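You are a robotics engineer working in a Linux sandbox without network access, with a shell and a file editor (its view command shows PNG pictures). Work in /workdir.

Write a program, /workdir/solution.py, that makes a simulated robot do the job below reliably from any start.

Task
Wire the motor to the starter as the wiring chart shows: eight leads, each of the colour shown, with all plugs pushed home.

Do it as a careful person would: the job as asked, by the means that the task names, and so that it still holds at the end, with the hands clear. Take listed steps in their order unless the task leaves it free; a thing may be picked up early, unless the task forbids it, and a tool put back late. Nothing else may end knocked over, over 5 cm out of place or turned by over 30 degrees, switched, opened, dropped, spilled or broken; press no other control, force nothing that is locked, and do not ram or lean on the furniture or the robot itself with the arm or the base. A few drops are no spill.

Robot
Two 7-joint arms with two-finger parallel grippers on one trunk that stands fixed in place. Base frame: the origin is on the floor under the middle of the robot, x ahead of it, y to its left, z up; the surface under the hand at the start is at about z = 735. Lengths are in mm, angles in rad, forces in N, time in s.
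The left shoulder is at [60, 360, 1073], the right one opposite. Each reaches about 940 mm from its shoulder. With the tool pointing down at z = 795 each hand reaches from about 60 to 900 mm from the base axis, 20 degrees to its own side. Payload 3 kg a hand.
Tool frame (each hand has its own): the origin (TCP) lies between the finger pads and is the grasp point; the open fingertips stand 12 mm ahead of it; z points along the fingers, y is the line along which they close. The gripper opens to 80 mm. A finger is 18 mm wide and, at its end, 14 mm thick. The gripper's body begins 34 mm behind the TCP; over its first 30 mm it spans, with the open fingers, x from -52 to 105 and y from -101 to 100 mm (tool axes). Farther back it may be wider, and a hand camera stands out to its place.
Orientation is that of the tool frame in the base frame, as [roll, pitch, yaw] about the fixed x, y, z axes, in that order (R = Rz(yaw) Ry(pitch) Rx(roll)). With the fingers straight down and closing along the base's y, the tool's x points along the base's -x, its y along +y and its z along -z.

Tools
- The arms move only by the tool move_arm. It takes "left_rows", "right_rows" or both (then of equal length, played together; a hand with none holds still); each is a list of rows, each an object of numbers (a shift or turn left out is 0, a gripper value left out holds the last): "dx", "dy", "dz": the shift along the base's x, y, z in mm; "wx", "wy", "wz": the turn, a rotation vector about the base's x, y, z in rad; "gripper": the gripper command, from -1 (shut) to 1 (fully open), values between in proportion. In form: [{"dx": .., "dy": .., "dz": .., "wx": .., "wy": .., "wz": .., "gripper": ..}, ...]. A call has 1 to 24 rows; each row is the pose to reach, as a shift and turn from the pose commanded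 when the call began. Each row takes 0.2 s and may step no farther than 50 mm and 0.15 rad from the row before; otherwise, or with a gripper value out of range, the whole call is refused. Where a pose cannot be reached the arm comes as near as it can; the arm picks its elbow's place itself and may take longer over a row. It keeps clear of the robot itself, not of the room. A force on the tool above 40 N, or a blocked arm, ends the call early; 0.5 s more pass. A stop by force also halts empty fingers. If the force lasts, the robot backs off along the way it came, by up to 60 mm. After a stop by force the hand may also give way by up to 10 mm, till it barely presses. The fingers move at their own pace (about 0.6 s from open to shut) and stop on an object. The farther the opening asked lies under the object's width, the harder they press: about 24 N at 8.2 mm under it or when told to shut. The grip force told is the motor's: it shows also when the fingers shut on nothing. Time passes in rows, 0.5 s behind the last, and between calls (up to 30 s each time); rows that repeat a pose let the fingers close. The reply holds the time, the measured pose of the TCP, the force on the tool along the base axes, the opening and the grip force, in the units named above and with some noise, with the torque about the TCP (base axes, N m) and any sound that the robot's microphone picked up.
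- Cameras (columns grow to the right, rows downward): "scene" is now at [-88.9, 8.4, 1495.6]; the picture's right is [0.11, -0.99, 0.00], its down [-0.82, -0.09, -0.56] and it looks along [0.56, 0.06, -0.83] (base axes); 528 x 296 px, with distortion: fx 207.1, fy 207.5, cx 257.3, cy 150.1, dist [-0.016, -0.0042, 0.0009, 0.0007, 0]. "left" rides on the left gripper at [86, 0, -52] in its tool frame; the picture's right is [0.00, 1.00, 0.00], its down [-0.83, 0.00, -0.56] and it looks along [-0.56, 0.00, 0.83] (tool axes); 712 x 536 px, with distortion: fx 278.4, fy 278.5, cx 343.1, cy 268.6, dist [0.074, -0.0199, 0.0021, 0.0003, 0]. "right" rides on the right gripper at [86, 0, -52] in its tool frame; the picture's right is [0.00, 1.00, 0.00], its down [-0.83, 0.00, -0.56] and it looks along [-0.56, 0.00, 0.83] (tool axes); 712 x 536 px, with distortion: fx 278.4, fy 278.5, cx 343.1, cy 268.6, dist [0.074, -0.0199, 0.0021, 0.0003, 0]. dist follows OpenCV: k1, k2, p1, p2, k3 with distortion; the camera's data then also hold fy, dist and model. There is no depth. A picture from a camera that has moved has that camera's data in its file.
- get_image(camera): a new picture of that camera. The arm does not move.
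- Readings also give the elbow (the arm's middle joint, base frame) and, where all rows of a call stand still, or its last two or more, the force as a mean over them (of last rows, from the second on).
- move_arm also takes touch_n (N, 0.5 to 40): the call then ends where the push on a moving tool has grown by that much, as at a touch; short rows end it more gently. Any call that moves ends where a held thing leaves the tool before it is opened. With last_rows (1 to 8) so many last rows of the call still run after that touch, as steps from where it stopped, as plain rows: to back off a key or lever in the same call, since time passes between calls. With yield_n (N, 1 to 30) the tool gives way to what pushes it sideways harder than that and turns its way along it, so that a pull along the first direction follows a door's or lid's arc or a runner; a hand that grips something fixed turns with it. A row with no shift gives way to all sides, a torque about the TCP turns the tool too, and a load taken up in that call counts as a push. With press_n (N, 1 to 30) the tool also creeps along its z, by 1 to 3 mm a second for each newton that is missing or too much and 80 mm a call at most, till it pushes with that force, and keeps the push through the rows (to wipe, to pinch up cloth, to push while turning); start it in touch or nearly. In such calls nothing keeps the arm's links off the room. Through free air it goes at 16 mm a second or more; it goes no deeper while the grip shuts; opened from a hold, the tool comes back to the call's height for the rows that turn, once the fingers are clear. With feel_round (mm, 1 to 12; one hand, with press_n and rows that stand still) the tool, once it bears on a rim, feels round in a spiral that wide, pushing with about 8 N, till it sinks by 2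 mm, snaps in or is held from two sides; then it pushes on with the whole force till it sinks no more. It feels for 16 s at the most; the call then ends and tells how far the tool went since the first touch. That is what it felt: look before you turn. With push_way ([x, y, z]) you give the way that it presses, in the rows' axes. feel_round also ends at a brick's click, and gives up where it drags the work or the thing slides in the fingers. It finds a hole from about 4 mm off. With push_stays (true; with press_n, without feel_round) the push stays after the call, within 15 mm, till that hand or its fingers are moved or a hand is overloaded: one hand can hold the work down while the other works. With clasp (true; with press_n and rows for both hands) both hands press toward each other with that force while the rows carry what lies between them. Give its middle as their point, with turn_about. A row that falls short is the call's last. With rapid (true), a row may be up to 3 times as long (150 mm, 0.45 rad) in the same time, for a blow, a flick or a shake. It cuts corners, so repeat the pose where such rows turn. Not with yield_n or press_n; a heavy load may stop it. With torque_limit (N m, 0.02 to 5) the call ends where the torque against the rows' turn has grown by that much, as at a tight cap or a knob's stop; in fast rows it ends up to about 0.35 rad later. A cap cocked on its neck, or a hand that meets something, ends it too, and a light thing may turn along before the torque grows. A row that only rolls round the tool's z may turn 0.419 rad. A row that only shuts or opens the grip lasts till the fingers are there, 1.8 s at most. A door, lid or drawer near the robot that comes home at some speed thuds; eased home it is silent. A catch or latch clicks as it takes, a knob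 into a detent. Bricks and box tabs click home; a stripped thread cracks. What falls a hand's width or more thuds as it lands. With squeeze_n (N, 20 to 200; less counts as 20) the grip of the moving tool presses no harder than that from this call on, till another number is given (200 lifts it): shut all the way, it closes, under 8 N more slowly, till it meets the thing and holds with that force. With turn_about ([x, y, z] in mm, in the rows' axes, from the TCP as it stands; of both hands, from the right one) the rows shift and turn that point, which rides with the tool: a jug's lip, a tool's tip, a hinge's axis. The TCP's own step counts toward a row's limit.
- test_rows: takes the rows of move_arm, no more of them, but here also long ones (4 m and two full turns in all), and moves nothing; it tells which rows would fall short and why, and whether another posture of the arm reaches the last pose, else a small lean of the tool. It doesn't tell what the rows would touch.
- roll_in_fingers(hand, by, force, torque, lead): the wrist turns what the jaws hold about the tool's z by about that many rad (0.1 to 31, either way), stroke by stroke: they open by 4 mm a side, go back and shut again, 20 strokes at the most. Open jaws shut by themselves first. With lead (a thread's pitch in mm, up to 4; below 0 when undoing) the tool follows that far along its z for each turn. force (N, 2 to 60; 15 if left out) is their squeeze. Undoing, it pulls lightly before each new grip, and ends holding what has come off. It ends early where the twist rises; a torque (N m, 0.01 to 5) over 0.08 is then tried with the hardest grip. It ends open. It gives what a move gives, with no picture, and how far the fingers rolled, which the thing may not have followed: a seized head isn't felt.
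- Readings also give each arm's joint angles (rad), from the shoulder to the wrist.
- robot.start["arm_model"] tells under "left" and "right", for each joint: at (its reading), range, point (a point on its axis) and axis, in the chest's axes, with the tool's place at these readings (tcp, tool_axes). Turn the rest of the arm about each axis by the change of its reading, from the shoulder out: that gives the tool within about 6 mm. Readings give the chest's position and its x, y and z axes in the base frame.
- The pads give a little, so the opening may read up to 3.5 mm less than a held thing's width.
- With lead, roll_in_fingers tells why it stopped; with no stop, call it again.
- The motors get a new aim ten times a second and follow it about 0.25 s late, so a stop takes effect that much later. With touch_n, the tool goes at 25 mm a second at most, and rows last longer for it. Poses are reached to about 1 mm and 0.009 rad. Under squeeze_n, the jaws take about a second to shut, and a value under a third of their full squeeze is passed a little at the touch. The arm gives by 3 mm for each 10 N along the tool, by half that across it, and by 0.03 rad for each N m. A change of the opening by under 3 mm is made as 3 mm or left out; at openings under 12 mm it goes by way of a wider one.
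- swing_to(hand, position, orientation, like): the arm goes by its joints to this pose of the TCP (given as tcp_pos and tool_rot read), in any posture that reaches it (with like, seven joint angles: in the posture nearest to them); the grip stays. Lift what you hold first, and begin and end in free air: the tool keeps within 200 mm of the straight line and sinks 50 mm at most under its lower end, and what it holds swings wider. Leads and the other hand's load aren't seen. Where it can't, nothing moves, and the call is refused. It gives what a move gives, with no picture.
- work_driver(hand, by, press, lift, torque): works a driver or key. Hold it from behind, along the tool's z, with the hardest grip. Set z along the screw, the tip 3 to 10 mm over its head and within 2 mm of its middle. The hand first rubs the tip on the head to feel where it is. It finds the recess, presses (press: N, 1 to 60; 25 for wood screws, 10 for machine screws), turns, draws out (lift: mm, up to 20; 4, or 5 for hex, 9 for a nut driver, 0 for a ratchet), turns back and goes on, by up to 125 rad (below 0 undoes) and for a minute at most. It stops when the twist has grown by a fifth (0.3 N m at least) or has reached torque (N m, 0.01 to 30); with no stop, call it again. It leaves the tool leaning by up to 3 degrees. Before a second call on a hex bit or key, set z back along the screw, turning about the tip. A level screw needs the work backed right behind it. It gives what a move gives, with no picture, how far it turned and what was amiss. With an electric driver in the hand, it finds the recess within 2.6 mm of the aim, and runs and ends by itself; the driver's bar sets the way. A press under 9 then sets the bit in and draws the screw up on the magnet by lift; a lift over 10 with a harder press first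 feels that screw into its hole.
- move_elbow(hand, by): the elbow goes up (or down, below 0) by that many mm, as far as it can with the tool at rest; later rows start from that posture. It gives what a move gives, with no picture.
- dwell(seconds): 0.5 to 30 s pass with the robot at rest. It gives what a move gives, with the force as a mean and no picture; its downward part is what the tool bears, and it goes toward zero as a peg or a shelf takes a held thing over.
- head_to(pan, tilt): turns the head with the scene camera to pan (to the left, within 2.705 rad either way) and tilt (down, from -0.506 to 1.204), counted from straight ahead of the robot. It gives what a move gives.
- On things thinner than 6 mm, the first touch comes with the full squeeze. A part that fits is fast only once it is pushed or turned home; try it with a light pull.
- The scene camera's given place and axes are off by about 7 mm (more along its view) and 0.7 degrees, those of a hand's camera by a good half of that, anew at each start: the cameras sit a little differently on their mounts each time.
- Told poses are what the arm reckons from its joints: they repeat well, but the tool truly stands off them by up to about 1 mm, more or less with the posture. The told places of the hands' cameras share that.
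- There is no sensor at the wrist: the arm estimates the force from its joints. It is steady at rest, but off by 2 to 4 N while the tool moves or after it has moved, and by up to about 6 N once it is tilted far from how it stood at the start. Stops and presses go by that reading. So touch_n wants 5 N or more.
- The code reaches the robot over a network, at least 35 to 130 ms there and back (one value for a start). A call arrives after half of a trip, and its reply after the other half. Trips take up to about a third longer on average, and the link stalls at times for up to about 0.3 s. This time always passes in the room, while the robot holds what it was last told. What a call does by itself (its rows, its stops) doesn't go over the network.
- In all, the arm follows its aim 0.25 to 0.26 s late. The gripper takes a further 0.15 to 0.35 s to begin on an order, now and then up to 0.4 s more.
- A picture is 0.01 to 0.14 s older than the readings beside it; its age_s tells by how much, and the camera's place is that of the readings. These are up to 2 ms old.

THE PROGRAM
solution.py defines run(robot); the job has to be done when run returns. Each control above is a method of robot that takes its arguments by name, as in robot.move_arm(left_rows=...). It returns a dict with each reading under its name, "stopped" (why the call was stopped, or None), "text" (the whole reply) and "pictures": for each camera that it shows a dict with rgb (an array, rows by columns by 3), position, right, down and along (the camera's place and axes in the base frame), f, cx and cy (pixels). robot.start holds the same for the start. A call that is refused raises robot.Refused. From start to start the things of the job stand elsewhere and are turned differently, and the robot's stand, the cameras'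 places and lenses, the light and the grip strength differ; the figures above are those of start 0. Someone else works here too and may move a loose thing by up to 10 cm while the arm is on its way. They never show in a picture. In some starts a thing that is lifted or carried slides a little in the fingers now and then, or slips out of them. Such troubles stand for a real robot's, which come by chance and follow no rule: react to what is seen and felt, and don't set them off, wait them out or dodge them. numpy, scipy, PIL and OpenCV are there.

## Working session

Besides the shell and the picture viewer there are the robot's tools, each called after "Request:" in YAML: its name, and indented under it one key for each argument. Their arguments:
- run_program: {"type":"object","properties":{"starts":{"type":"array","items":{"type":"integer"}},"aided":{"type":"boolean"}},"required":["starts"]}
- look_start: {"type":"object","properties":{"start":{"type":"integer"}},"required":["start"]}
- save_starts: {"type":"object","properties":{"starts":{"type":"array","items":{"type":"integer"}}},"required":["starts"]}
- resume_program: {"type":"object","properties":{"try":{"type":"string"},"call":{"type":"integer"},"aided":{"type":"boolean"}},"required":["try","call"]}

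Start 0 reads:
time_s: 0.0
left_tcp_pos: [436.1, 512.2, 1003.3]
left_tool_rot: [3.141, 0.0, -3.14]
left_ft_force: [0.0, 0.0, 0.0]
left_moment: [0.0, 0.0, 0.0]
left_finger_gap: 80.0
left_gripper_force: 0.1
left_joint angles: [-0.398, -0.339, 0.014, 2.62, 0.005, 0.859, -0.387]
left_elbow: [35.9, 349.1, 1397.9]
right_tcp_pos: [483.7, 37.0, 1070.0]
right_tool_rot: [3.141, 0.0, -3.141]
right_ft_force: [0.0, 0.0, 0.0]
right_moment: [0.0, 0.0, 0.0]
right_finger_gap: 80.0
right_gripper_force: 0.0
right_joint angles: [0.658, 0.099, 0.098, 1.948, -0.01, 1.094, 0.761]
right_elbow: [144.9, -284.0, 1379.0]
chest position: [0.0, -0.0, 1072.9]
chest axes: [[1.0, 0.0004, 0.0], [-0.0004, 1.0, 0.0], [0.0, 0.0, 1.0]]
head pan, tilt: [0.112, 0.977]
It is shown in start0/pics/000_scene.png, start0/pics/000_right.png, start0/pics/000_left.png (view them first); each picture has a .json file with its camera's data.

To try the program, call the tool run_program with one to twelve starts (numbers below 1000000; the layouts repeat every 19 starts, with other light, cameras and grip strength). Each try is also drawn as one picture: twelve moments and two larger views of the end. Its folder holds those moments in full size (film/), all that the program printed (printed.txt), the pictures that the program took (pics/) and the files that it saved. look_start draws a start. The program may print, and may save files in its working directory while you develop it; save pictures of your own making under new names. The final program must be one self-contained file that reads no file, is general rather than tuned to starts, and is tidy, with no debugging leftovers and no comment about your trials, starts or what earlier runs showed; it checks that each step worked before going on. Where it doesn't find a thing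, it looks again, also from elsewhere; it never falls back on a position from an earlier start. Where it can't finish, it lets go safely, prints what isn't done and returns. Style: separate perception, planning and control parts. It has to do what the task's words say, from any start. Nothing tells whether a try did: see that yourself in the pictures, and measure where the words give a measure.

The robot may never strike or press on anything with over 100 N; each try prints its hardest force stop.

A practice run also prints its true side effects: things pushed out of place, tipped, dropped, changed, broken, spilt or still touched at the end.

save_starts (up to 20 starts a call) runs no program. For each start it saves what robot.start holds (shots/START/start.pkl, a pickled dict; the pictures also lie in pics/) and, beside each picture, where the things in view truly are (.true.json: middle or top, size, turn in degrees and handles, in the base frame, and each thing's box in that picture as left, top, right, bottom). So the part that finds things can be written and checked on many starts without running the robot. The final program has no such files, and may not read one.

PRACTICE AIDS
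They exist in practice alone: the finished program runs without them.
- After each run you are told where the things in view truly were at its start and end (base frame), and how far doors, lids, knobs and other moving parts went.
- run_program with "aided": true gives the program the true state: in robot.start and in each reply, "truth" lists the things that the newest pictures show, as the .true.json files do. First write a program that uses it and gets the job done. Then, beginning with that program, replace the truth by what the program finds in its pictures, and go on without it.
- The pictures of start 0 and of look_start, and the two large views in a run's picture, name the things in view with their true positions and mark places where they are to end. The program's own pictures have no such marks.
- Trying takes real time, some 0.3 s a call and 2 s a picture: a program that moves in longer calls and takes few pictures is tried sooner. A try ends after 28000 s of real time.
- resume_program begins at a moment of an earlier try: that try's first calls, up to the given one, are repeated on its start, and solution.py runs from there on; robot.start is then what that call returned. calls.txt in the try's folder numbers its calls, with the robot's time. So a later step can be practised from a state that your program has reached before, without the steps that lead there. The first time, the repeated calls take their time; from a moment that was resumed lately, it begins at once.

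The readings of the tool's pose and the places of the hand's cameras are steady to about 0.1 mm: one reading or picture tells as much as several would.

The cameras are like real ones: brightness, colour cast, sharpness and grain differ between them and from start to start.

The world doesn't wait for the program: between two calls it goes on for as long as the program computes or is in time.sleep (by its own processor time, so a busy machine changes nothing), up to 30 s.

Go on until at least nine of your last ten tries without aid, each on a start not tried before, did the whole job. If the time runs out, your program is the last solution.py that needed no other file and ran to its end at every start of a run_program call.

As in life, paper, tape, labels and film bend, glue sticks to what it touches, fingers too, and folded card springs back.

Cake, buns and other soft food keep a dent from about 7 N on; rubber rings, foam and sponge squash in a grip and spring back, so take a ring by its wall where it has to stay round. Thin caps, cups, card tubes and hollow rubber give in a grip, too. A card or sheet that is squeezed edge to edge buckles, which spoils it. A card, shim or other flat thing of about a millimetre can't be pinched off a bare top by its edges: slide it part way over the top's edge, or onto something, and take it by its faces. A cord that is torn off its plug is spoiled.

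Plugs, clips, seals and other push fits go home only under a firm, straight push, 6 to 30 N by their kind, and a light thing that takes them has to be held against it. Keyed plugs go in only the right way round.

```bash
cd /workdir; ls -laR . | head -50; cat start0/pics/*.json; nproc; free -g; python3 -c "import cv2, numpy, scipy; print(cv2.__version__, numpy.__version__, scipy.__version__)"; python3 --version
```

```text
.:
total 16
drwxr-xr-x  4 agent agent 4096 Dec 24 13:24 .
drwxr-xr-x 22 root  root  4096 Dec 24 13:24 ..
drwxr-xr-x  2 agent agent 4096 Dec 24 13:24 pics
drwxr-xr-x  3 agent agent 4096 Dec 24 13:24 start0

./pics:
total 8
drwxr-xr-x 2 agent agent 4096 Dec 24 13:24 .
drwxr-xr-x 4 agent agent 4096 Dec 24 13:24 ..

./start0:
total 12
drwxr-xr-x 3 agent agent 4096 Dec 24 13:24 .
drwxr-xr-x 4 agent agent 4096 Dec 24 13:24 ..
drwxr-xr-x 2 agent agent 4096 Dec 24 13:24 pics

./start0/pics:
total 1248
drwxr-xr-x 2 agent agent   4096 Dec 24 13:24 .
drwxr-xr-x 3 agent agent   4096 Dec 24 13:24 ..
-rw-r--r-- 1 agent agent    263 Jan  1  1970 000_left.json
-rw-r--r-- 1 agent agent 524045 Jan  1  1970 000_left.png
-rw-r--r-- 1 agent agent    270 Jan  1  1970 000_right.json
-rw-r--r-- 1 agent agent 468876 Jan  1  1970 000_right.png
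-rw-r--r-- 1 agent agent    271 Jan  1  1970 000_scene.json
-rw-r--r-- 1 agent agent 259189 Jan  1  1970 000_scene.png
{"position": [349.4, 512.5, 1055.7], "right": [-0.0018, 1.0, 0.0], "down": [0.827, 0.0015, 0.5622], "along": [0.5622, 0.001, -0.827], "f": 278.4, "cx": 343.1, "cy": 268.6, "fy": 278.5, "dist": [0.074, -0.0199, 0.0021, 0.0003, 0], "model": "radial", "age_s": 0.05}{"position": [398.1, 37.1, 1122.3], "right": [-0.0003, 1.0, 0.0008], "down": [0.8272, -0.0002, 0.5618], "along": [0.5618, 0.0008, -0.8272], "f": 278.4, "cx": 343.1, "cy": 268.6, "fy": 278.5, "dist": [0.074, -0.0199, 0.0021, 0.0003, 0], "model": "radial", "age_s": 0.035}{"position": [-88.9, 8.4, 1495.6], "right": [0.1118, -0.9937, 0.0], "down": [-0.824, -0.0927, -0.5589], "along": [0.5554, 0.0625, -0.8292], "f": 207.1, "cx": 257.3, "cy": 150.1, "fy": 207.5, "dist": [-0.016, -0.0042, 0.0009, 0.0007, 0], "model": "radial", "age_s": 0.025}2
               total        used        free      shared  buff/cache   available
Mem:               3           0           3           0           0           3
Swap:              0           0           0
4.12.0 2.3.5 1.16.1
Python 3.13.15
```

View /workdir/start0/pics/000_scene.png

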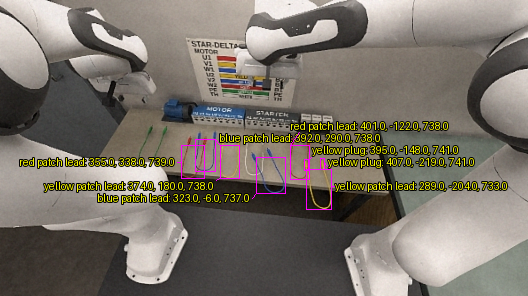

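View /workdir/start0/pics/000_right.png

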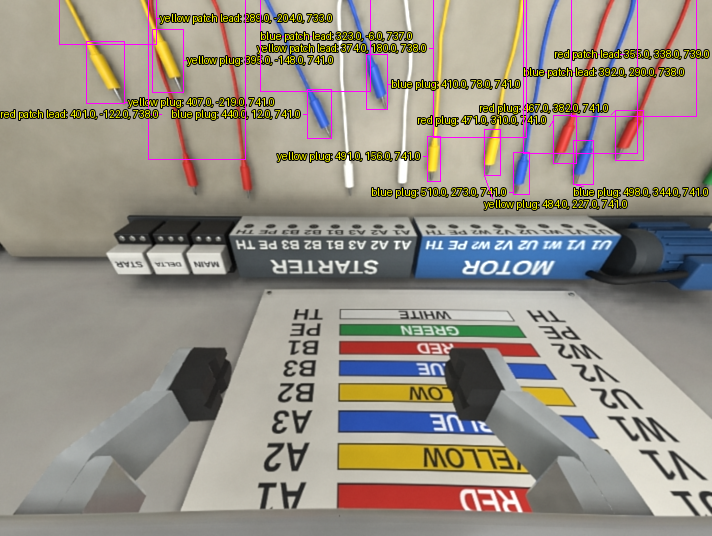

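View /workdir/start0/pics/000_left.png

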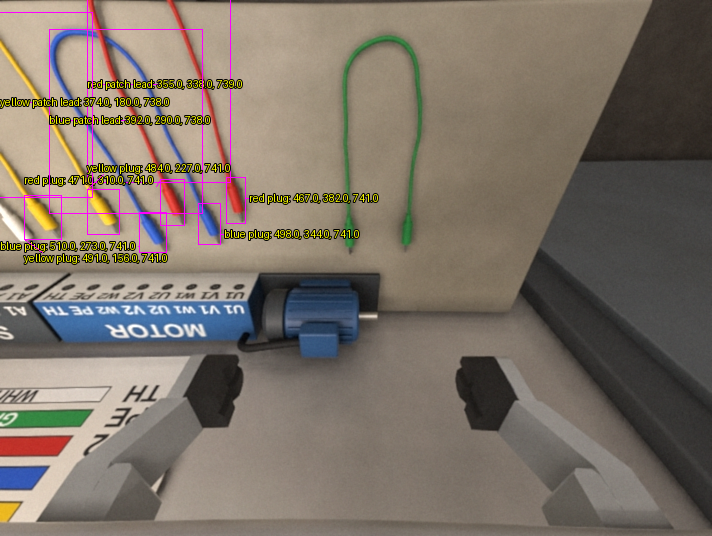

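Request:
save_starts:
  starts: [0,1,2,3,4,5,6,7,8,9,10,11,12,13,14,15,16,17,18]

```text
shots/0: start.pkl, pics/000_scene.true.json, pics/000_right.true.json, pics/000_left.true.json
shots/1: start.pkl, pics/000_scene.true.json, pics/000_right.true.json, pics/000_left.true.json
shots/2: start.pkl, pics/000_scene.true.json, pics/000_right.true.json, pics/000_left.true.json
shots/3: start.pkl, pics/000_scene.true.json, pics/000_right.true.json, pics/000_left.true.json
shots/4: start.pkl, pics/000_scene.true.json, pics/000_right.true.json, pics/000_left.true.json
shots/5: start.pkl, pics/000_scene.true.json, pics/000_right.true.json, pics/000_left.true.json
shots/6: start.pkl, pics/000_scene.true.json, pics/000_right.true.json, pics/000_left.true.json
shots/7: start.pkl, pics/000_scene.true.json, pics/000_right.true.json, pics/000_left.true.json
shots/8: start.pkl, pics/000_scene.true.json, pics/000_right.true.json, pics/000_left.true.json
shots/9: start.pkl, pics/000_scene.true.json, pics/000_right.true.json, pics/000_left.true.json
shots/10: start.pkl, pics/000_scene.true.json, pics/000_right.true.json, pics/000_left.true.json
shots/11: start.pkl, pics/000_scene.true.json, pics/000_right.true.json, pics/000_left.true.json
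shots/12: start.pkl, pics/000_scene.true.json, pics/000_right.true.json, pics/000_left.true.json
shots/13: start.pkl, pics/000_scene.true.json, pics/000_right.true.json, pics/000_left.true.json
shots/14: start.pkl, pics/000_scene.true.json, pics/000_right.true.json, pics/000_left.true.json
shots/15: start.pkl, pics/000_scene.true.json, pics/000_right.true.json, pics/000_left.true.json
shots/16: start.pkl, pics/000_scene.true.json, pics/000_right.true.json, pics/000_left.true.json
shots/17: start.pkl, pics/000_scene.true.json, pics/000_right.true.json, pics/000_left.true.json
shots/18: start.pkl, pics/000_scene.true.json, pics/000_right.true.json, pics/000_left.true.json
```

Request:
look_start:
  start: 1

```text
time_s: 0.0
left_tcp_pos: [399.4, 349.7, 1077.1]
left_tool_rot: [3.141, 0.0, 3.142]
left_ft_force: [0.0, 0.0, 0.0]
left_moment: [0.0, 0.0, 0.0]
left_finger_gap: 80.0
left_gripper_force: 0.0
left_joint angles: [0.037, -0.668, -0.005, 2.677, -0.003, 1.133, 0.033]
left_elbow: [-71.0, 365.2, 1372.2]
right_tcp_pos: [408.3, -41.8, 1099.7]
right_tool_rot: [3.141, 0.0, 3.141]
right_ft_force: [0.0, 0.0, 0.0]
right_moment: [0.0, 0.0, 0.0]
right_finger_gap: 80.0
right_gripper_force: 0.0
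right_joint angles: [0.572, -0.251, 0.155, 2.271, 0.044, 1.121, 0.705]
right_elbow: [52.8, -349.0, 1399.0]
chest position: [-0.1, 0.1, 1073.1]
chest axes: [[1.0, 0.0, 0.0], [0.0, 1.0, 0.0], [0.0, 0.0, 1.0]]
head pan, tilt: [0.089, 0.89]
pictures: runs/002_start1/pics/000_scene.png, runs/002_start1/pics/000_right.png, runs/002_start1/pics/000_left.png
```

```bash
cd /workdir; ls -la shots/0 shots/0/pics; cat shots/0/pics/000_scene.true.json; echo; cat shots/0/pics/000_right.true.json; echo; python3 -c "
import pickle
d=pickle.load(open('shots/0/start.pkl','rb'))
for k,v in d.items():
    if k=='pictures':
        for c,p in v.items(): print(c,{a:(b if a!='rgb' else b.shape) for a,b in p.items()})
    else: print(k,v)
"
```

```text
shots/0:
total 2712
drwxr-xr-x  3 agent agent    4096 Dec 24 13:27 .
drwxr-xr-x 21 agent agent    4096 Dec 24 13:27 ..
drwxr-xr-x  2 agent agent    4096 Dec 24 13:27 pics
-rw-r--r--  1 agent agent 2763687 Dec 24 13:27 start.pkl

shots/0/pics:
total 1264
drwxr-xr-x 2 agent agent   4096 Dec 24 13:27 .
drwxr-xr-x 3 agent agent   4096 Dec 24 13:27 ..
-rw-r--r-- 1 agent agent    263 Jan  1  1970 000_left.json
-rw-r--r-- 1 agent agent 540400 Jan  1  1970 000_left.png
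-rw-r--r-- 1 agent agent   2783 Jan  1  1970 000_left.true.json
-rw-r--r-- 1 agent agent    270 Jan  1  1970 000_right.json
-rw-r--r-- 1 agent agent 458308 Jan  1  1970 000_right.png
-rw-r--r-- 1 agent agent   2984 Jan  1  1970 000_right.true.json
-rw-r--r-- 1 agent agent    271 Jan  1  1970 000_scene.json
-rw-r--r-- 1 agent agent 259162 Jan  1  1970 000_scene.png
-rw-r--r-- 1 agent agent   2762 Jan  1  1970 000_scene.true.json
{"time_s": 0.0, "things": [{"name": "red patch lead", "centre": [355.0, 338.0, 739.0], "corners": [[290.0, 359.0, 737.0], [289.0, 312.0, 740.0], [446.0, 308.0, 741.0], [442.0, 380.0, 741.0]], "top_z": 741.0, "box": [181, 145, 204, 178]}, {"name": "red plug", "centre": [467.0, 382.0, 741.0], "size": [12.0, 12.0, 53.0], "yaw": 94.0, "tilt": 90, "foot_top_z": [734.0, 747.0]}, {"name": "red plug", "centre": [471.0, 310.0, 741.0], "size": [12.0, 12.0, 53.0], "yaw": 94.0, "tilt": 90, "foot_top_z": [734.0, 748.0]}, {"name": "yellow patch lead", "centre": [289.0, -204.0, 733.0], "corners": [[224.0, -191.0, 723.0], [227.0, -238.0, 724.0], [382.0, -223.0, 741.0], [370.0, -153.0, 741.0]], "top_z": 741.0, "box": [306, 169, 331, 209]}, {"name": "yellow plug", "centre": [395.0, -148.0, 741.0], "size": [12.0, 12.0, 53.0], "yaw": 100.0, "tilt": 90, "foot_top_z": [735.0, 747.0], "box": [304, 159, 308, 170]}, {"name": "yellow plug", "centre": [407.0, -219.0, 741.0], "size": [12.0, 12.0, 53.0], "yaw": 100.0, "tilt": 90, "foot_top_z": [734.0, 748.0], "box": [320, 158, 324, 169]}, {"name": "blue patch lead", "centre": [392.0, 290.0, 738.0], "corners": [[328.0, 307.0, 737.0], [332.0, 254.0, 737.0], [485.0, 269.0, 741.0], [473.0, 340.0, 741.0]], "top_z": 741.0, "box": [195, 139, 215, 171]}, {"name": "blue plug", "centre": [498.0, 344.0, 741.0], "size": [12.0, 12.0, 53.0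], "yaw": 99.0, "tilt": 90, "foot_top_z": [735.0, 747.0]}, {"name": "blue plug", "centre": [510.0, 273.0, 741.0], "size": [12.0, 12.0, 53.0], "yaw": 99.0, "tilt": 90, "foot_top_z": [735.0, 747.0]}, {"name": "yellow patch lead", "centre": [374.0, 180.0, 738.0], "corners": [[309.0, 198.0, 737.0], [309.0, 151.0, 737.0], [466.0, 153.0, 741.0], [458.0, 225.0, 741.0]], "top_z": 741.0, "box": [220, 145, 239, 178]}, {"name": "yellow plug", "centre": [484.0, 227.0, 741.0], "size": [12.0, 12.0, 53.0], "yaw": 96.0, "tilt": 90, "foot_top_z": [735.0, 747.0]}, {"name": "yellow plug", "centre": [491.0, 156.0, 741.0], "size": [12.0, 12.0, 53.0], "yaw": 96.0, "tilt": 90, "foot_top_z": [735.0, 747.0]}, {"name": "blue patch lead", "centre": [323.0, -6.0, 737.0], "corners": [[258.0, -7.0, 730.0], [280.0, -59.0, 735.0], [418.0, 0.0, 741.0], [387.0, 67.0, 742.0]], "top_z": 742.0, "box": [256, 157, 285, 193]}, {"name": "blue plug", "centre": [410.0, 78.0, 741.0], "size": [12.0, 12.0, 53.0], "yaw": 116.0, "tilt": 88, "foot_top_z": [733.0, 749.0]}, {"name": "blue plug", "centre": [440.0, 12.0, 741.0], "size": [12.0, 12.0, 53.0], "yaw": 116.0, "tilt": 90, "foot_top_z": [734.0, 748.0]}, {"name": "red patch lead", "centre": [401.0, -122.0, 738.0], "corners": [[332.0, -140.0, 737.0], [488.0, -163.0, 741.0], [492.0, -91.0, 741.0], [339.0, -93.0, 737.0]], "top_z": 741.0, "box": [290, 145, 309, 179]}]}
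{"time_s": 0.0, "things": [{"name": "red patch lead", "centre": [355.0, 338.0, 739.0], "corners": [[290.0, 359.0, 737.0], [289.0, 312.0, 740.0], [446.0, 308.0, 741.0], [442.0, 380.0, 741.0]], "top_z": 741.0, "box": [571, -12, 696, 116]}, {"name": "red plug", "centre": [467.0, 382.0, 741.0], "size": [12.0, 12.0, 53.0], "yaw": 94.0, "tilt": 90, "foot_top_z": [734.0, 747.0], "box": [615, 110, 643, 160]}, {"name": "red plug", "centre": [471.0, 310.0, 741.0], "size": [12.0, 12.0, 53.0], "yaw": 94.0, "tilt": 90, "foot_top_z": [734.0, 748.0], "box": [553, 115, 576, 163]}, {"name": "yellow patch lead", "centre": [289.0, -204.0, 733.0], "corners": [[224.0, -191.0, 723.0], [227.0, -238.0, 724.0], [382.0, -223.0, 741.0], [370.0, -153.0, 741.0]], "top_z": 741.0, "box": [59, -12, 156, 44]}, {"name": "yellow plug", "centre": [395.0, -148.0, 741.0], "size": [12.0, 12.0, 53.0], "yaw": 100.0, "tilt": 90, "foot_top_z": [735.0, 747.0], "box": [152, 29, 183, 92]}, {"name": "yellow plug", "centre": [407.0, -219.0, 741.0], "size": [12.0, 12.0, 53.0], "yaw": 100.0, "tilt": 90, "foot_top_z": [734.0, 748.0], "box": [86, 41, 124, 103]}, {"name": "blue patch lead", "centre": [392.0, 290.0, 738.0], "corners": [[328.0, 307.0, 737.0], [332.0, 254.0, 737.0], [485.0, 269.0, 741.0], [473.0, 340.0, 741.0]], "top_z": 741.0, "box": [523, -12, 637, 153]}, {"name": "blue plug", "centre": [498.0, 344.0, 741.0], "size": [12.0, 12.0, 53.0], "yaw": 99.0, "tilt": 90, "foot_top_z": [735.0, 747.0], "box": [573, 140, 593, 184]}, {"name": "blue plug", "centre": [510.0, 273.0, 741.0], "size": [12.0, 12.0, 53.0], "yaw": 99.0, "tilt": 90, "foot_top_z": [735.0, 747.0], "box": [513, 152, 529, 194]}, {"name": "yellow patch lead", "centre": [374.0, 180.0, 738.0], "corners": [[309.0, 198.0, 737.0], [309.0, 151.0, 737.0], [466.0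, 153.0, 741.0], [458.0, 225.0, 741.0]], "top_z": 741.0, "box": [433, -11, 526, 137]}, {"name": "yellow plug", "centre": [484.0, 227.0, 741.0], "size": [12.0, 12.0, 53.0], "yaw": 96.0, "tilt": 90, "foot_top_z": [735.0, 747.0], "box": [484, 129, 500, 175]}, {"name": "yellow plug", "centre": [491.0, 156.0, 741.0], "size": [12.0, 12.0, 53.0], "yaw": 96.0, "tilt": 90, "foot_top_z": [735.0, 747.0], "box": [427, 136, 440, 181]}, {"name": "blue patch lead", "centre": [323.0, -6.0, 737.0], "corners": [[258.0, -7.0, 730.0], [280.0, -59.0, 735.0], [418.0, 0.0, 741.0], [387.0, 67.0, 742.0]], "top_z": 742.0, "box": [260, -9, 370, 91]}, {"name": "blue plug", "centre": [410.0, 78.0, 741.0], "size": [12.0, 12.0, 53.0], "yaw": 116.0, "tilt": 88, "foot_top_z": [733.0, 749.0], "box": [366, 54, 387, 109]}, {"name": "blue plug", "centre": [440.0, 12.0, 741.0], "size": [12.0, 12.0, 53.0], "yaw": 116.0, "tilt": 90, "foot_top_z": [734.0, 748.0], "box": [307, 89, 331, 138]}, {"name": "red patch lead", "centre": [401.0, -122.0, 738.0], "corners": [[332.0, -140.0, 737.0], [488.0, -163.0, 741.0], [492.0, -91.0, 741.0], [339.0, -93.0, 737.0]], "top_z": 741.0, "box": [148, -11, 245, 159]}]}
stopped None
text time_s: 0.0
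left_tcp_pos: [436.1, 512.2, 1003.3]
left_tool_rot: [3.141, 0.0, -3.14]
left_ft_force: [0.0, 0.0, 0.0]
left_moment: [0.0, 0.0, 0.0]
left_finger_gap: 80.0
left_gripper_force: 0.1
left_joint angles: [-0.398, -0.339, 0.014, 2.62, 0.005, 0.859, -0.387]
left_elbow: [35.9, 349.1, 1397.9]
right_tcp_pos: [483.7, 37.0, 1070.0]
right_tool_rot: [3.141, 0.0, -3.141]
right_ft_force: [0.0, 0.0, 0.0]
right_moment: [0.0, 0.0, 0.0]
right_finger_gap: 80.0
right_gripper_force: 0.0
right_joint angles: [0.658, 0.099, 0.098, 1.948, -0.01, 1.094, 0.761]
right_elbow: [144.9, -284.0, 1379.0]
chest position: [0.0, -0.0, 1072.9]
chest axes: [[1.0, 0.0004, 0.0], [-0.0004, 1.0, 0.0], [0.0, 0.0, 1.0]]
head pan, tilt: [0.112, 0.977]
time_s 0.0
left_tcp_pos [436.1, 512.2, 1003.3]
left_tool_rot [3.141, 0.0, -3.14]
left_ft_force [0.0, 0.0, 0.0]
left_moment [0.0, 0.0, 0.0]
left_finger_gap 80.0
left_gripper_force 0.1
left_joint angles [-0.398, -0.339, 0.014, 2.62, 0.005, 0.859, -0.387]
left_elbow [35.9, 349.1, 1397.9]
right_tcp_pos [483.7, 37.0, 1070.0]
right_tool_rot [3.141, 0.0, -3.141]
right_ft_force [0.0, 0.0, 0.0]
right_moment [0.0, 0.0, 0.0]
right_finger_gap 80.0
right_gripper_force 0.0
right_joint angles [0.658, 0.099, 0.098, 1.948, -0.01, 1.094, 0.761]
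right_elbow [144.9, -284.0, 1379.0]
chest position [0.0, -0.0, 1072.9]
chest axes [[1.0, 0.0004, 0.0], [-0.0004, 1.0, 0.0], [0.0, 0.0, 1.0]]
head pan, tilt [0.112, 0.977]
scene {'position': array([ -88.9,    8.4, 1495.6]), 'right': array([ 0.1118, -0.9937,  0.    ]), 'down': array([-0.824 , -0.0927, -0.5589]), 'along': array([ 0.5554,  0.0625, -0.8292]), 'f': 207.1, 'cx': 257.3, 'cy': 150.1, 'fy': 207.5, 'dist': array([-0.016 , -0.0042,  0.0009,  0.0007,  0.    ]), 'model': 'radial', 'age_s': 0.025, 'rgb': (296, 528, 3)}
right {'position': array([ 398.1,   37.1, 1122.3]), 'right': array([-3.e-04,  1.e+00,  8.e-04]), 'down': array([ 8.272e-01, -2.000e-04,  5.618e-01]), 'along': array([ 5.618e-01,  8.000e-04, -8.272e-01]), 'f': 278.4, 'cx': 343.1, 'cy': 268.6, 'fy': 278.5, 'dist': array([ 0.074 , -0.0199,  0.0021,  0.0003,  0.    ]), 'model': 'radial', 'age_s': 0.035, 'rgb': (536, 712, 3)}
left {'position': array([ 349.4,  512.5, 1055.7]), 'right': array([-0.0018,  1.    ,  0.    ]), 'down': array([0.827 , 0.0015, 0.5622]), 'along': array([ 0.5622,  0.001 , -0.827 ]), 'f': 278.4, 'cx': 343.1, 'cy': 268.6, 'fy': 278.5, 'dist': array([ 0.074 , -0.0199,  0.0021,  0.0003,  0.    ]), 'model': 'radial', 'age_s': 0.05, 'rgb': (536, 712, 3)}
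arm_model {'left': {'at': [-0.39741, -0.33772, 0.01344, 2.62009, 0.00593, 0.85923, -0.38799], 'range': [[-2.86234, 2.86234], [-1.72788, 1.72788], [-2.86234, 2.86234], [0.10472, 3.03687], [-2.86234, 2.86234], [-0.57596, 3.12414], [-3.64774, 2.07694]], 'point': [[60.0, 360.0, 0.0], [60.0, 360.0, 0.0], [-36.6, 319.5, 298.1], [35.6, 348.6, 325.5], [354.8, 478.7, 137.2], [354.8, 478.7, 137.2], [436.3, 512.0, 30.2]], 'axis': [[0.0, 0.0, -1.0], [-0.387, 0.9221, 0.0], [0.3056, 0.1282, -0.9435], [-0.3752, 0.9269, 0.0045], [-0.701, -0.2869, 0.6529], [-0.3788, 0.9255, 0.0], [-0.0001, 0.0, 1.0]], 'slides': [False, False, False, False, False, False, False], 'tcp': [436.3, 512.0, -69.8], 'tool_axes': [[-1.0, -0.0005, -0.0001], [-0.0005, 1.0, 0.0], [0.0001, 0.0, -1.0]]}, 'right': {'at': [0.65781, 0.09948, 0.09739, 1.94744, -0.0103, 1.09485, 0.76061], 'range': [[-2.86234, 2.86234], [-1.72788, 1.72788], [-2.86234, 2.86234], [0.10472, 3.03687], [-2.86234, 2.86234], [-0.57596, 3.12414], [-3.64774, 2.07694]], 'point': [[60.0, -360.0, 0.0], [60.0, -360.0, 0.0], [84.8, -340.8, 314.4], [144.6, -284.5, 306.3], [420.1, -24.0, 203.8], [420.1, -24.0, 203.8], [483.9, 36.6, 96.9]], 'axis': [[0.0, 0.0, 1.0], [-0.6114, 0.7913, 0.0], [0.0786, 0.0607, 0.9951], [-0.6851, 0.7284, 0.0097], [0.6446, 0.6123, -0.4578], [-0.6886, 0.7252, 0.0005], [0.0, 0.0007, -1.0]], 'slides': [False, False, False, False, False, False, False], 'tcp': [483.9, 36.7, -3.1], 'tool_axes': [[-1.0, 0.0011, 0.0], [0.0011, 1.0, 0.0007], [0.0, 0.0007, -1.0]]}}
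```

View /workdir/runs/002_start1/pics/000_right.png

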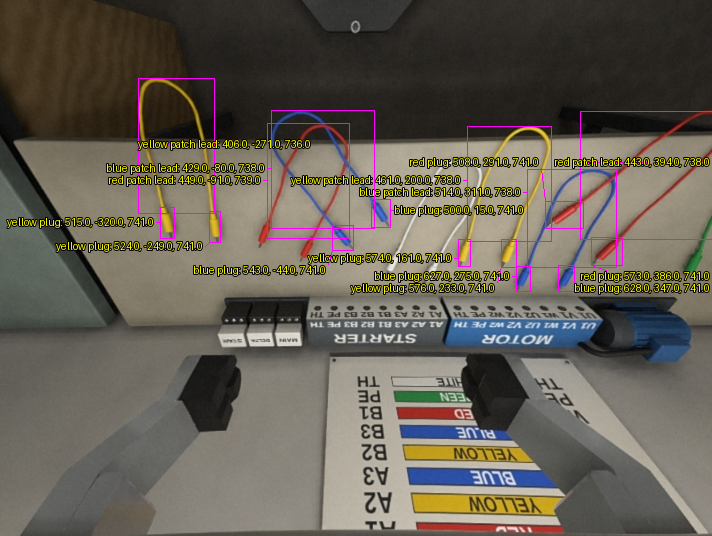

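```bash
cd /workdir; mkdir -p dev tmp; cat > dev/sheet.py <<'E'
import sys, cv2, numpy as np
def sheet(files, out, cols=3, scale=1.0, rot=False, labels=None):
    ims=[]
    for i,f in enumerate(files):
        im=cv2.imread(f) if isinstance(f,str) else f
        if rot: im=cv2.rotate(im,cv2.ROTATE_180)
        im=cv2.resize(im,None,fx=scale,fy=scale,interpolation=cv2.INTER_AREA if scale<1 else cv2.INTER_CUBIC)
        cv2.putText(im,str(labels[i] if labels else i),(5,20),cv2.FONT_HERSHEY_SIMPLEX,0.6,(0,255,255),2)
        ims.append(im)
    h=max(i.shape[0] for i in ims); w=max(i.shape[1] for i in ims)
    rows=(len(ims)+cols-1)//cols
    S=np.zeros((rows*h,cols*w,3),np.uint8)
    for k,im in enumerate(ims):
        S[k//cols*h:k//cols*h+im.shape[0],k%cols*w:k%cols*w+im.shape[1]]=im
    cv2.imwrite(out,S)
E
python3 -c "
import sys; sys.path.insert(0,'dev')
from sheet import *
sheet([f'shots/{i}/pics/000_scene.png' for i in range(0,12)],'tmp/s0.png',3,1.0)
sheet([f'shots/{i}/pics/000_right.png' for i in range(0,9)],'tmp/s1.png',3,0.85,True)
"
```

```text
(no output)
```

View /workdir/tmp/s0.png

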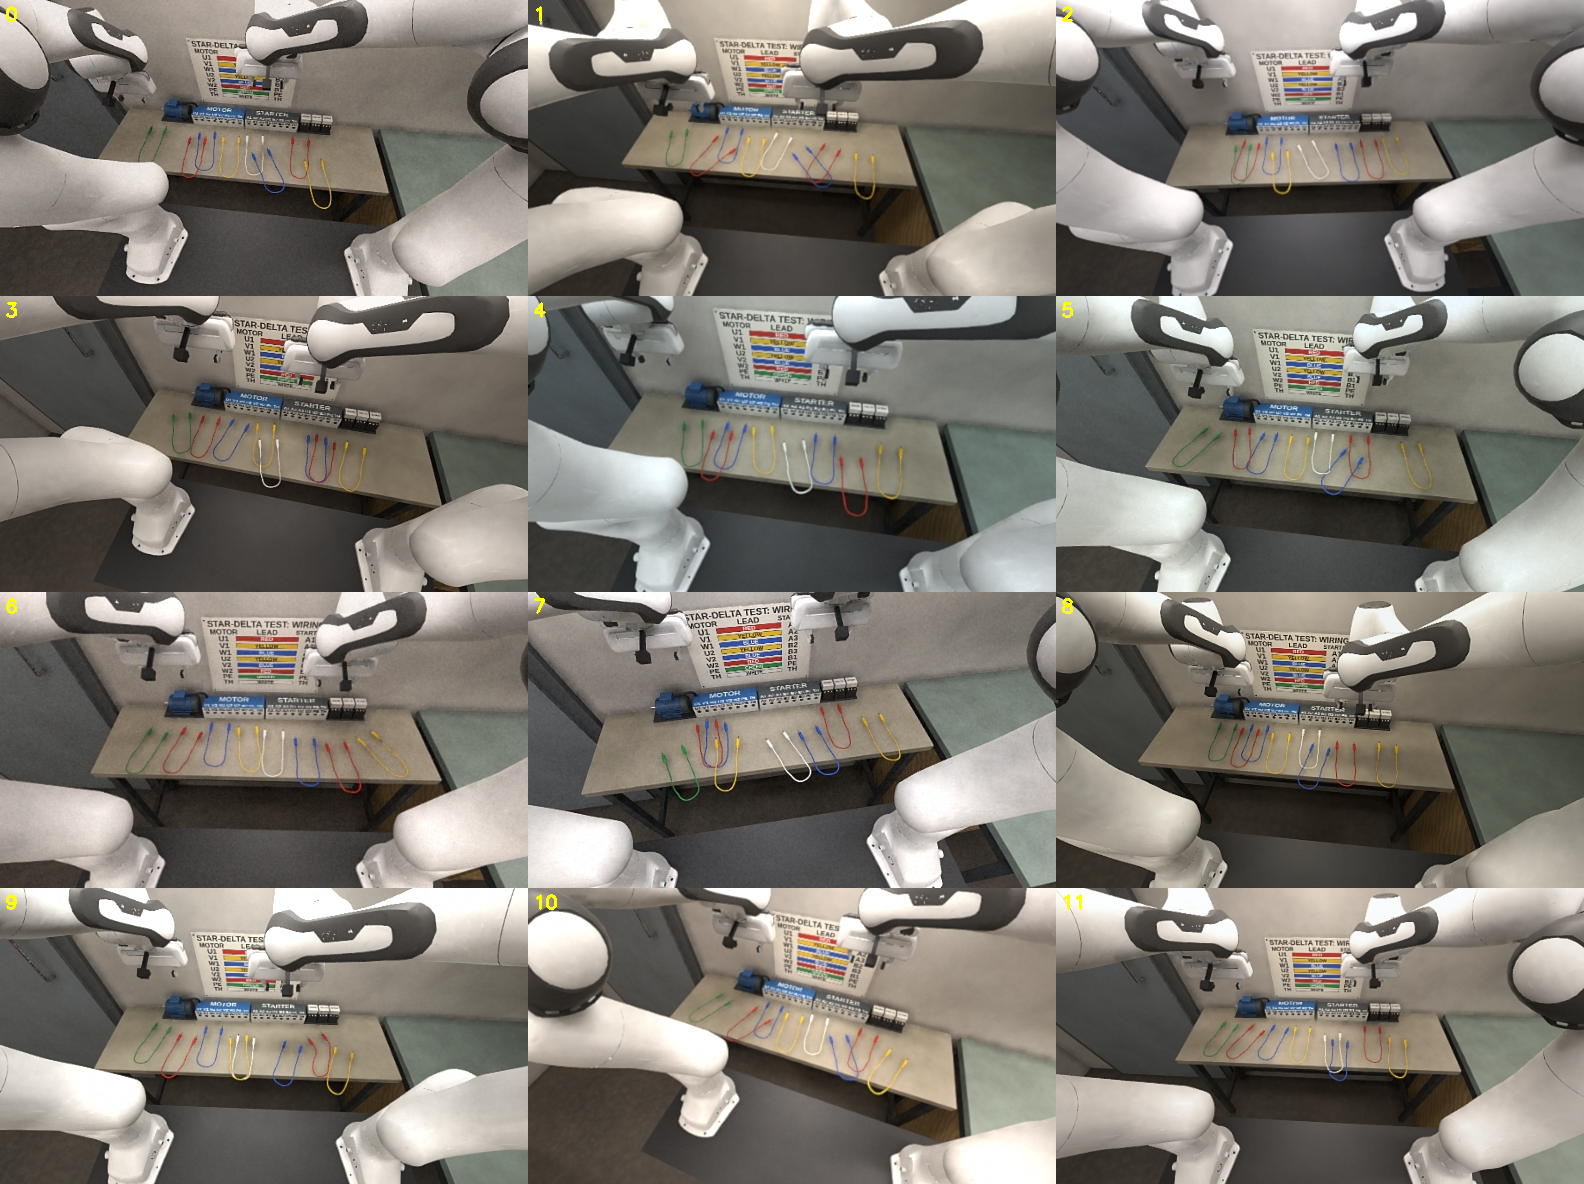

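View /workdir/tmp/s1.png

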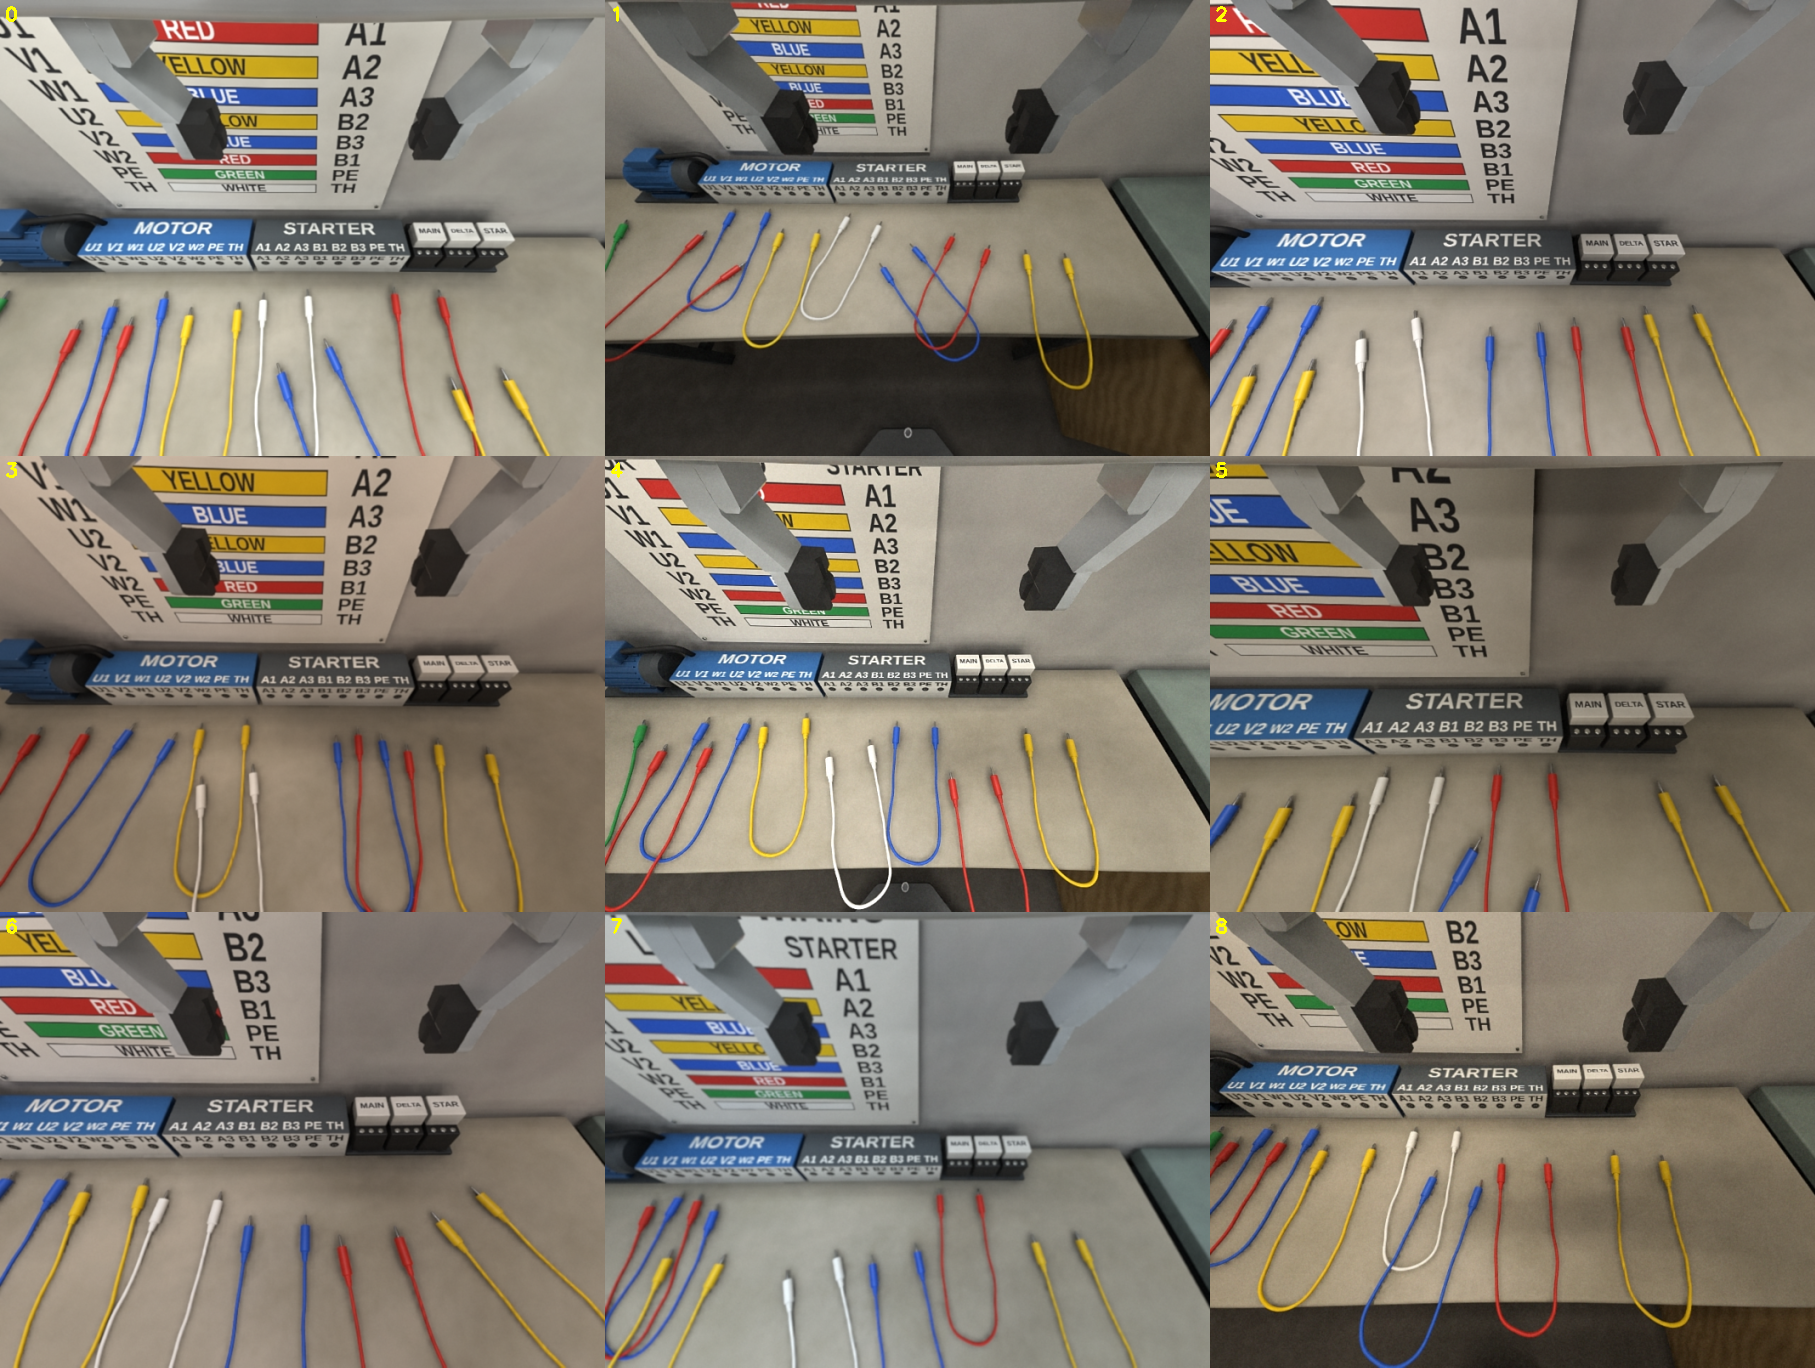

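```bash
cd /workdir; python3 - <<'E'
import json,glob,numpy as np
for s in range(19):
    th={}
    for c in ['scene','left','right']:
        for t in json.load(open(f'shots/{s}/pics/000_{c}.true.json'))['things']:
            th[(t['name'],tuple(t['centre']))]=t
    names=set(k[0] for k in th)
    pl=[t for t in th.values() if 'plug' in t['name']]
    print(s,len(th),[ (t['name'][0],int(t['centre'][0]),int(t['centre'][1]),int(t['centre'][2]),int(t['yaw'])) for t in pl], [n for n in names if 'plug' not in n and 'lead' not in n])
E
cat > solution.py <<'E'
import numpy as np, pickle, time
from scipy.spatial.transform import Rotation as Rot
def run(robot):
    print([a for a in dir(robot) if not a.startswith('_')])
    st=robot.start
    state={'r':st}
    def pose(h):
        r=state['r']; return np.array(r[h+'_tcp_pos']),Rot.from_euler('xyz',r[h+'_tool_rot'])
    def go(h,p,R,g=None):
        p0,R0=pose(h); d=np.array(p)-p0; w=(R*R0.inv()).as_rotvec()
        n=int(max(1,np.ceil(np.linalg.norm(d)/40),np.ceil(np.linalg.norm(w)/0.12)))
        rows=[]
        for i in range(1,n+1):
            a=i/n; row=dict(dx=d[0]*a,dy=d[1]*a,dz=d[2]*a,wx=w[0]*a,wy=w[1]*a,wz=w[2]*a)
            if g is not None: row['gripper']=g
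            rows.append(row)
        t=time.time()
        r=robot.move_arm(**{h+'_rows':rows}); state['r']=r
        print('real',time.time()-t,list(r['pictures'].keys()) if r.get('pictures') else None); print(r['text'])
    def pic(c):
        t=time.time(); r=robot.get_image(camera=c); print('pic',time.time()-t, r['text'][:300], list(r.keys()))
    D=Rot.from_euler('xyz',[np.pi,0,np.pi])
    go('right',[480,20,900],D); pic('right')
    go('right',[500,20,800],D); pic('right')
    go('right',[520,-30,790],D); pic('right')
    go('right',[520,150,790],D); pic('right')
    go('right',[480,100,850],Rot.from_rotvec([0,-0.5,0])*D); pic('right')
    go('right',[400,-300,950],D); pic('scene')
    go('left',[450,150,950],Rot.from_rotvec([0,-0.9,0])*D); pic('left')
E
```

```text
0 16 [('r', 467, 382, 741, 94), ('r', 471, 310, 741, 94), ('y', 395, -148, 741, 100), ('y', 407, -219, 741, 100), ('b', 498, 344, 741, 99), ('b', 510, 273, 741, 99), ('y', 484, 227, 741, 96), ('y', 491, 156, 741, 96), ('b', 410, 78, 741, 116), ('b', 440, 12, 741, 116)] []
1 16 [('r', 573, 386, 741, 72), ('r', 508, 291, 741, 52), ('y', 524, -249, 741, 83), ('y', 515, -320, 741, 83), ('b', 628, 347, 741, 90), ('b', 627, 275, 741, 90), ('y', 576, 233, 741, 88), ('y', 574, 161, 741, 88), ('b', 500, 15, 741, 124), ('b', 543, -44, 741, 127)] []
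2 16 [('r', 512, 303, 741, 82), ('r', 497, 232, 741, 87), ('y', 513, -370, 741, 92), ('y', 515, -442, 741, 92), ('b', 527, 197, 741, 90), ('b', 527, 125, 741, 90), ('y', 439, 161, 741, 100), ('y', 445, 91, 741, 97), ('b', 481, -138, 741, 94), ('b', 487, -210, 741, 94)] []
3 16 [('r', 453, 374, 741, 90), ('r', 454, 302, 741, 90), ('y', 437, -246, 741, 80), ('y', 424, -317, 741, 80), ('b', 461, 242, 741, 77), ('b', 444, 172, 741, 77), ('y', 460, 128, 741, 95), ('y', 467, 57, 741, 95), ('b', 439, -91, 741, 92), ('b', 443, -163, 741, 92)] []
4 16 [('r', 450, 383, 741, 93), ('r', 454, 311, 741, 93), ('y', 478, -246, 741, 83), ('y', 469, -318, 741, 83), ('b', 501, 340, 741, 89), ('b', 499, 268, 741, 89), ('y', 492, 232, 741, 103), ('y', 509, 162, 741, 103), ('b', 491, -7, 741, 89), ('b', 490, -79, 741, 89)] []
5 16 [('r', 556, 410, 741, 104), ('r', 572, 353, 741, 106), ('y', 559, -287, 741, 97), ('y', 568, -359, 741, 97), ('b', 548, 289, 741, 78), ('b', 550, 232, 741, 87), ('y', 546, 169, 741, 90), ('y', 547, 97, 741, 90), ('b', 503, -52, 741, 60), ('b', 469, -119, 741, 65)] []
6 16 [('r', 548, 311, 741, 74), ('r', 528, 242, 741, 74), ('y', 512, -378, 741, 119), ('y', 547, -441, 741, 119), ('b', 574, 205, 741, 88), ('b', 572, 133, 741, 88), ('y', 553, 93, 741, 96), ('y', 561, 21, 741, 96), ('b', 505, -129, 741, 90), ('b', 505, -200, 741, 90)] []
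7 16 [('r', 564, 234, 741, 99), ('r', 572, 162, 741, 98), ('y', 499, -409, 741, 94), ('y', 504, -481, 741, 94), ('b', 579, 199, 741, 89), ('b', 554, 127, 741, 97), ('y', 483, 162, 741, 95), ('y', 474, 84, 741, 84), ('b', 469, -151, 741, 103), ('b', 485, -220, 741, 103)] []
8 16 [('r', 601, 384, 741, 89), ('r', 601, 312, 741, 89), ('y', 575, -214, 741, 82), ('y', 565, -285, 741, 82), ('b', 627, 347, 741, 90), ('b', 627, 275, 741, 90), ('y', 586, 242, 741, 92), ('y', 588, 170, 741, 92), ('b', 540, 67, 741, 78), ('b', 523, -3, 741, 77)] []
9 16 [('r', 467, 348, 741, 77), ('r', 451, 278, 741, 77), ('y', 427, -330, 741, 69), ('y', 401, -397, 741, 69), ('b', 513, 240, 741, 87), ('b', 509, 168, 741, 87), ('y', 454, 121, 741, 97), ('y', 473, 52, 741, 92), ('b', 450, -114, 741, 72), ('b', 428, -183, 741, 72)] []
10 16 [('r', 482, 393, 741, 71), ('r', 433, 305, 741, 58), ('y', 453, -224, 741, 68), ('y', 425, -290, 741, 68), ('b', 527, 347, 741, 91), ('b', 527, 275, 741, 90), ('y', 494, 237, 741, 93), ('y', 498, 165, 741, 93), ('b', 435, 14, 741, 115), ('b', 463, -52, 741, 117)] []
11 16 [('r', 607, 360, 741, 61), ('r', 572, 297, 741, 61), ('y', 553, -303, 741, 81), ('y', 541, -373, 741, 81), ('b', 609, 251, 741, 75), ('b', 590, 181, 741, 75), ('y', 600, 141, 741, 87), ('y', 596, 69, 741, 87), ('b', 528, -41, 741, 91), ('b', 518, -108, 741, 83)] []
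12 16 [('r', 678, 408, 741, 88), ('r', 671, 335, 741, 91), ('y', 569, -268, 741, 120), ('y', 604, -330, 741, 120), ('b', 659, 287, 741, 92), ('b', 662, 214, 741, 92), ('y', 558, 248, 741, 99), ('y', 569, 178, 741, 99), ('b', 594, -32, 741, 80), ('b', 582, -102, 741, 80)] []
13 16 [('r', 608, 463, 741, 61), ('r', 573, 400, 741, 61), ('y', 623, -258, 741, 89), ('y', 622, -330, 741, 89), ('b', 614, 352, 741, 91), ('b', 616, 280, 741, 91), ('y', 529, 306, 741, 87), ('y', 524, 235, 741, 86), ('b', 625, 7, 741, 69), ('b', 599, -60, 741, 69)] []
14 16 [('r', 484, 393, 741, 68), ('r', 455, 326, 741, 66), ('y', 462, -226, 741, 98), ('y', 473, -297, 741, 98), ('b', 527, 347, 741, 90), ('b', 527, 275, 741, 90), ('y', 497, 223, 741, 96), ('y', 501, 151, 741, 92), ('b', 408, 12, 741, 84), ('b', 400, -60, 741, 84)] []
15 16 [('r', 569, 364, 741, 104), ('r', 587, 294, 741, 104), ('y', 599, -331, 741, 63), ('y', 566, -395, 741, 63), ('b', 607, 239, 741, 92), ('b', 610, 167, 741, 92), ('y', 626, 131, 741, 86), ('y', 622, 59, 741, 86), ('b', 533, -100, 741, 112), ('b', 582, -165, 741, 113)] []
16 16 [('r', 550, 416, 741, 88), ('r', 548, 344, 741, 88), ('y', 447, -290, 741, 109), ('y', 470, -357, 741, 109), ('b', 526, 306, 741, 102), ('b', 541, 236, 741, 102), ('y', 530, 191, 741, 99), ('y', 554, 123, 741, 94), ('b', 512, -47, 741, 94), ('b', 517, -119, 741, 94)] []
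17 16 [('r', 574, 316, 741, 72), ('r', 552, 247, 741, 72), ('y', 520, -377, 741, 124), ('y', 560, -437, 741, 124), ('b', 545, 197, 741, 88), ('b', 543, 125, 741, 88), ('y', 563, 81, 741, 83), ('y', 554, 9, 741, 83), ('b', 545, -137, 741, 98), ('b', 555, -208, 741, 98)] []
18 16 [('r', 583, 372, 741, 83), ('r', 573, 301, 741, 83), ('y', 581, -250, 741, 89), ('y', 580, -322, 741, 89), ('b', 580, 241, 741, 105), ('b', 568, 161, 741, 94), ('y', 556, 120, 741, 83), ('y', 567, 51, 741, 83), ('b', 548, -86, 741, 63), ('b', 514, -154, 741, 64)] []
```

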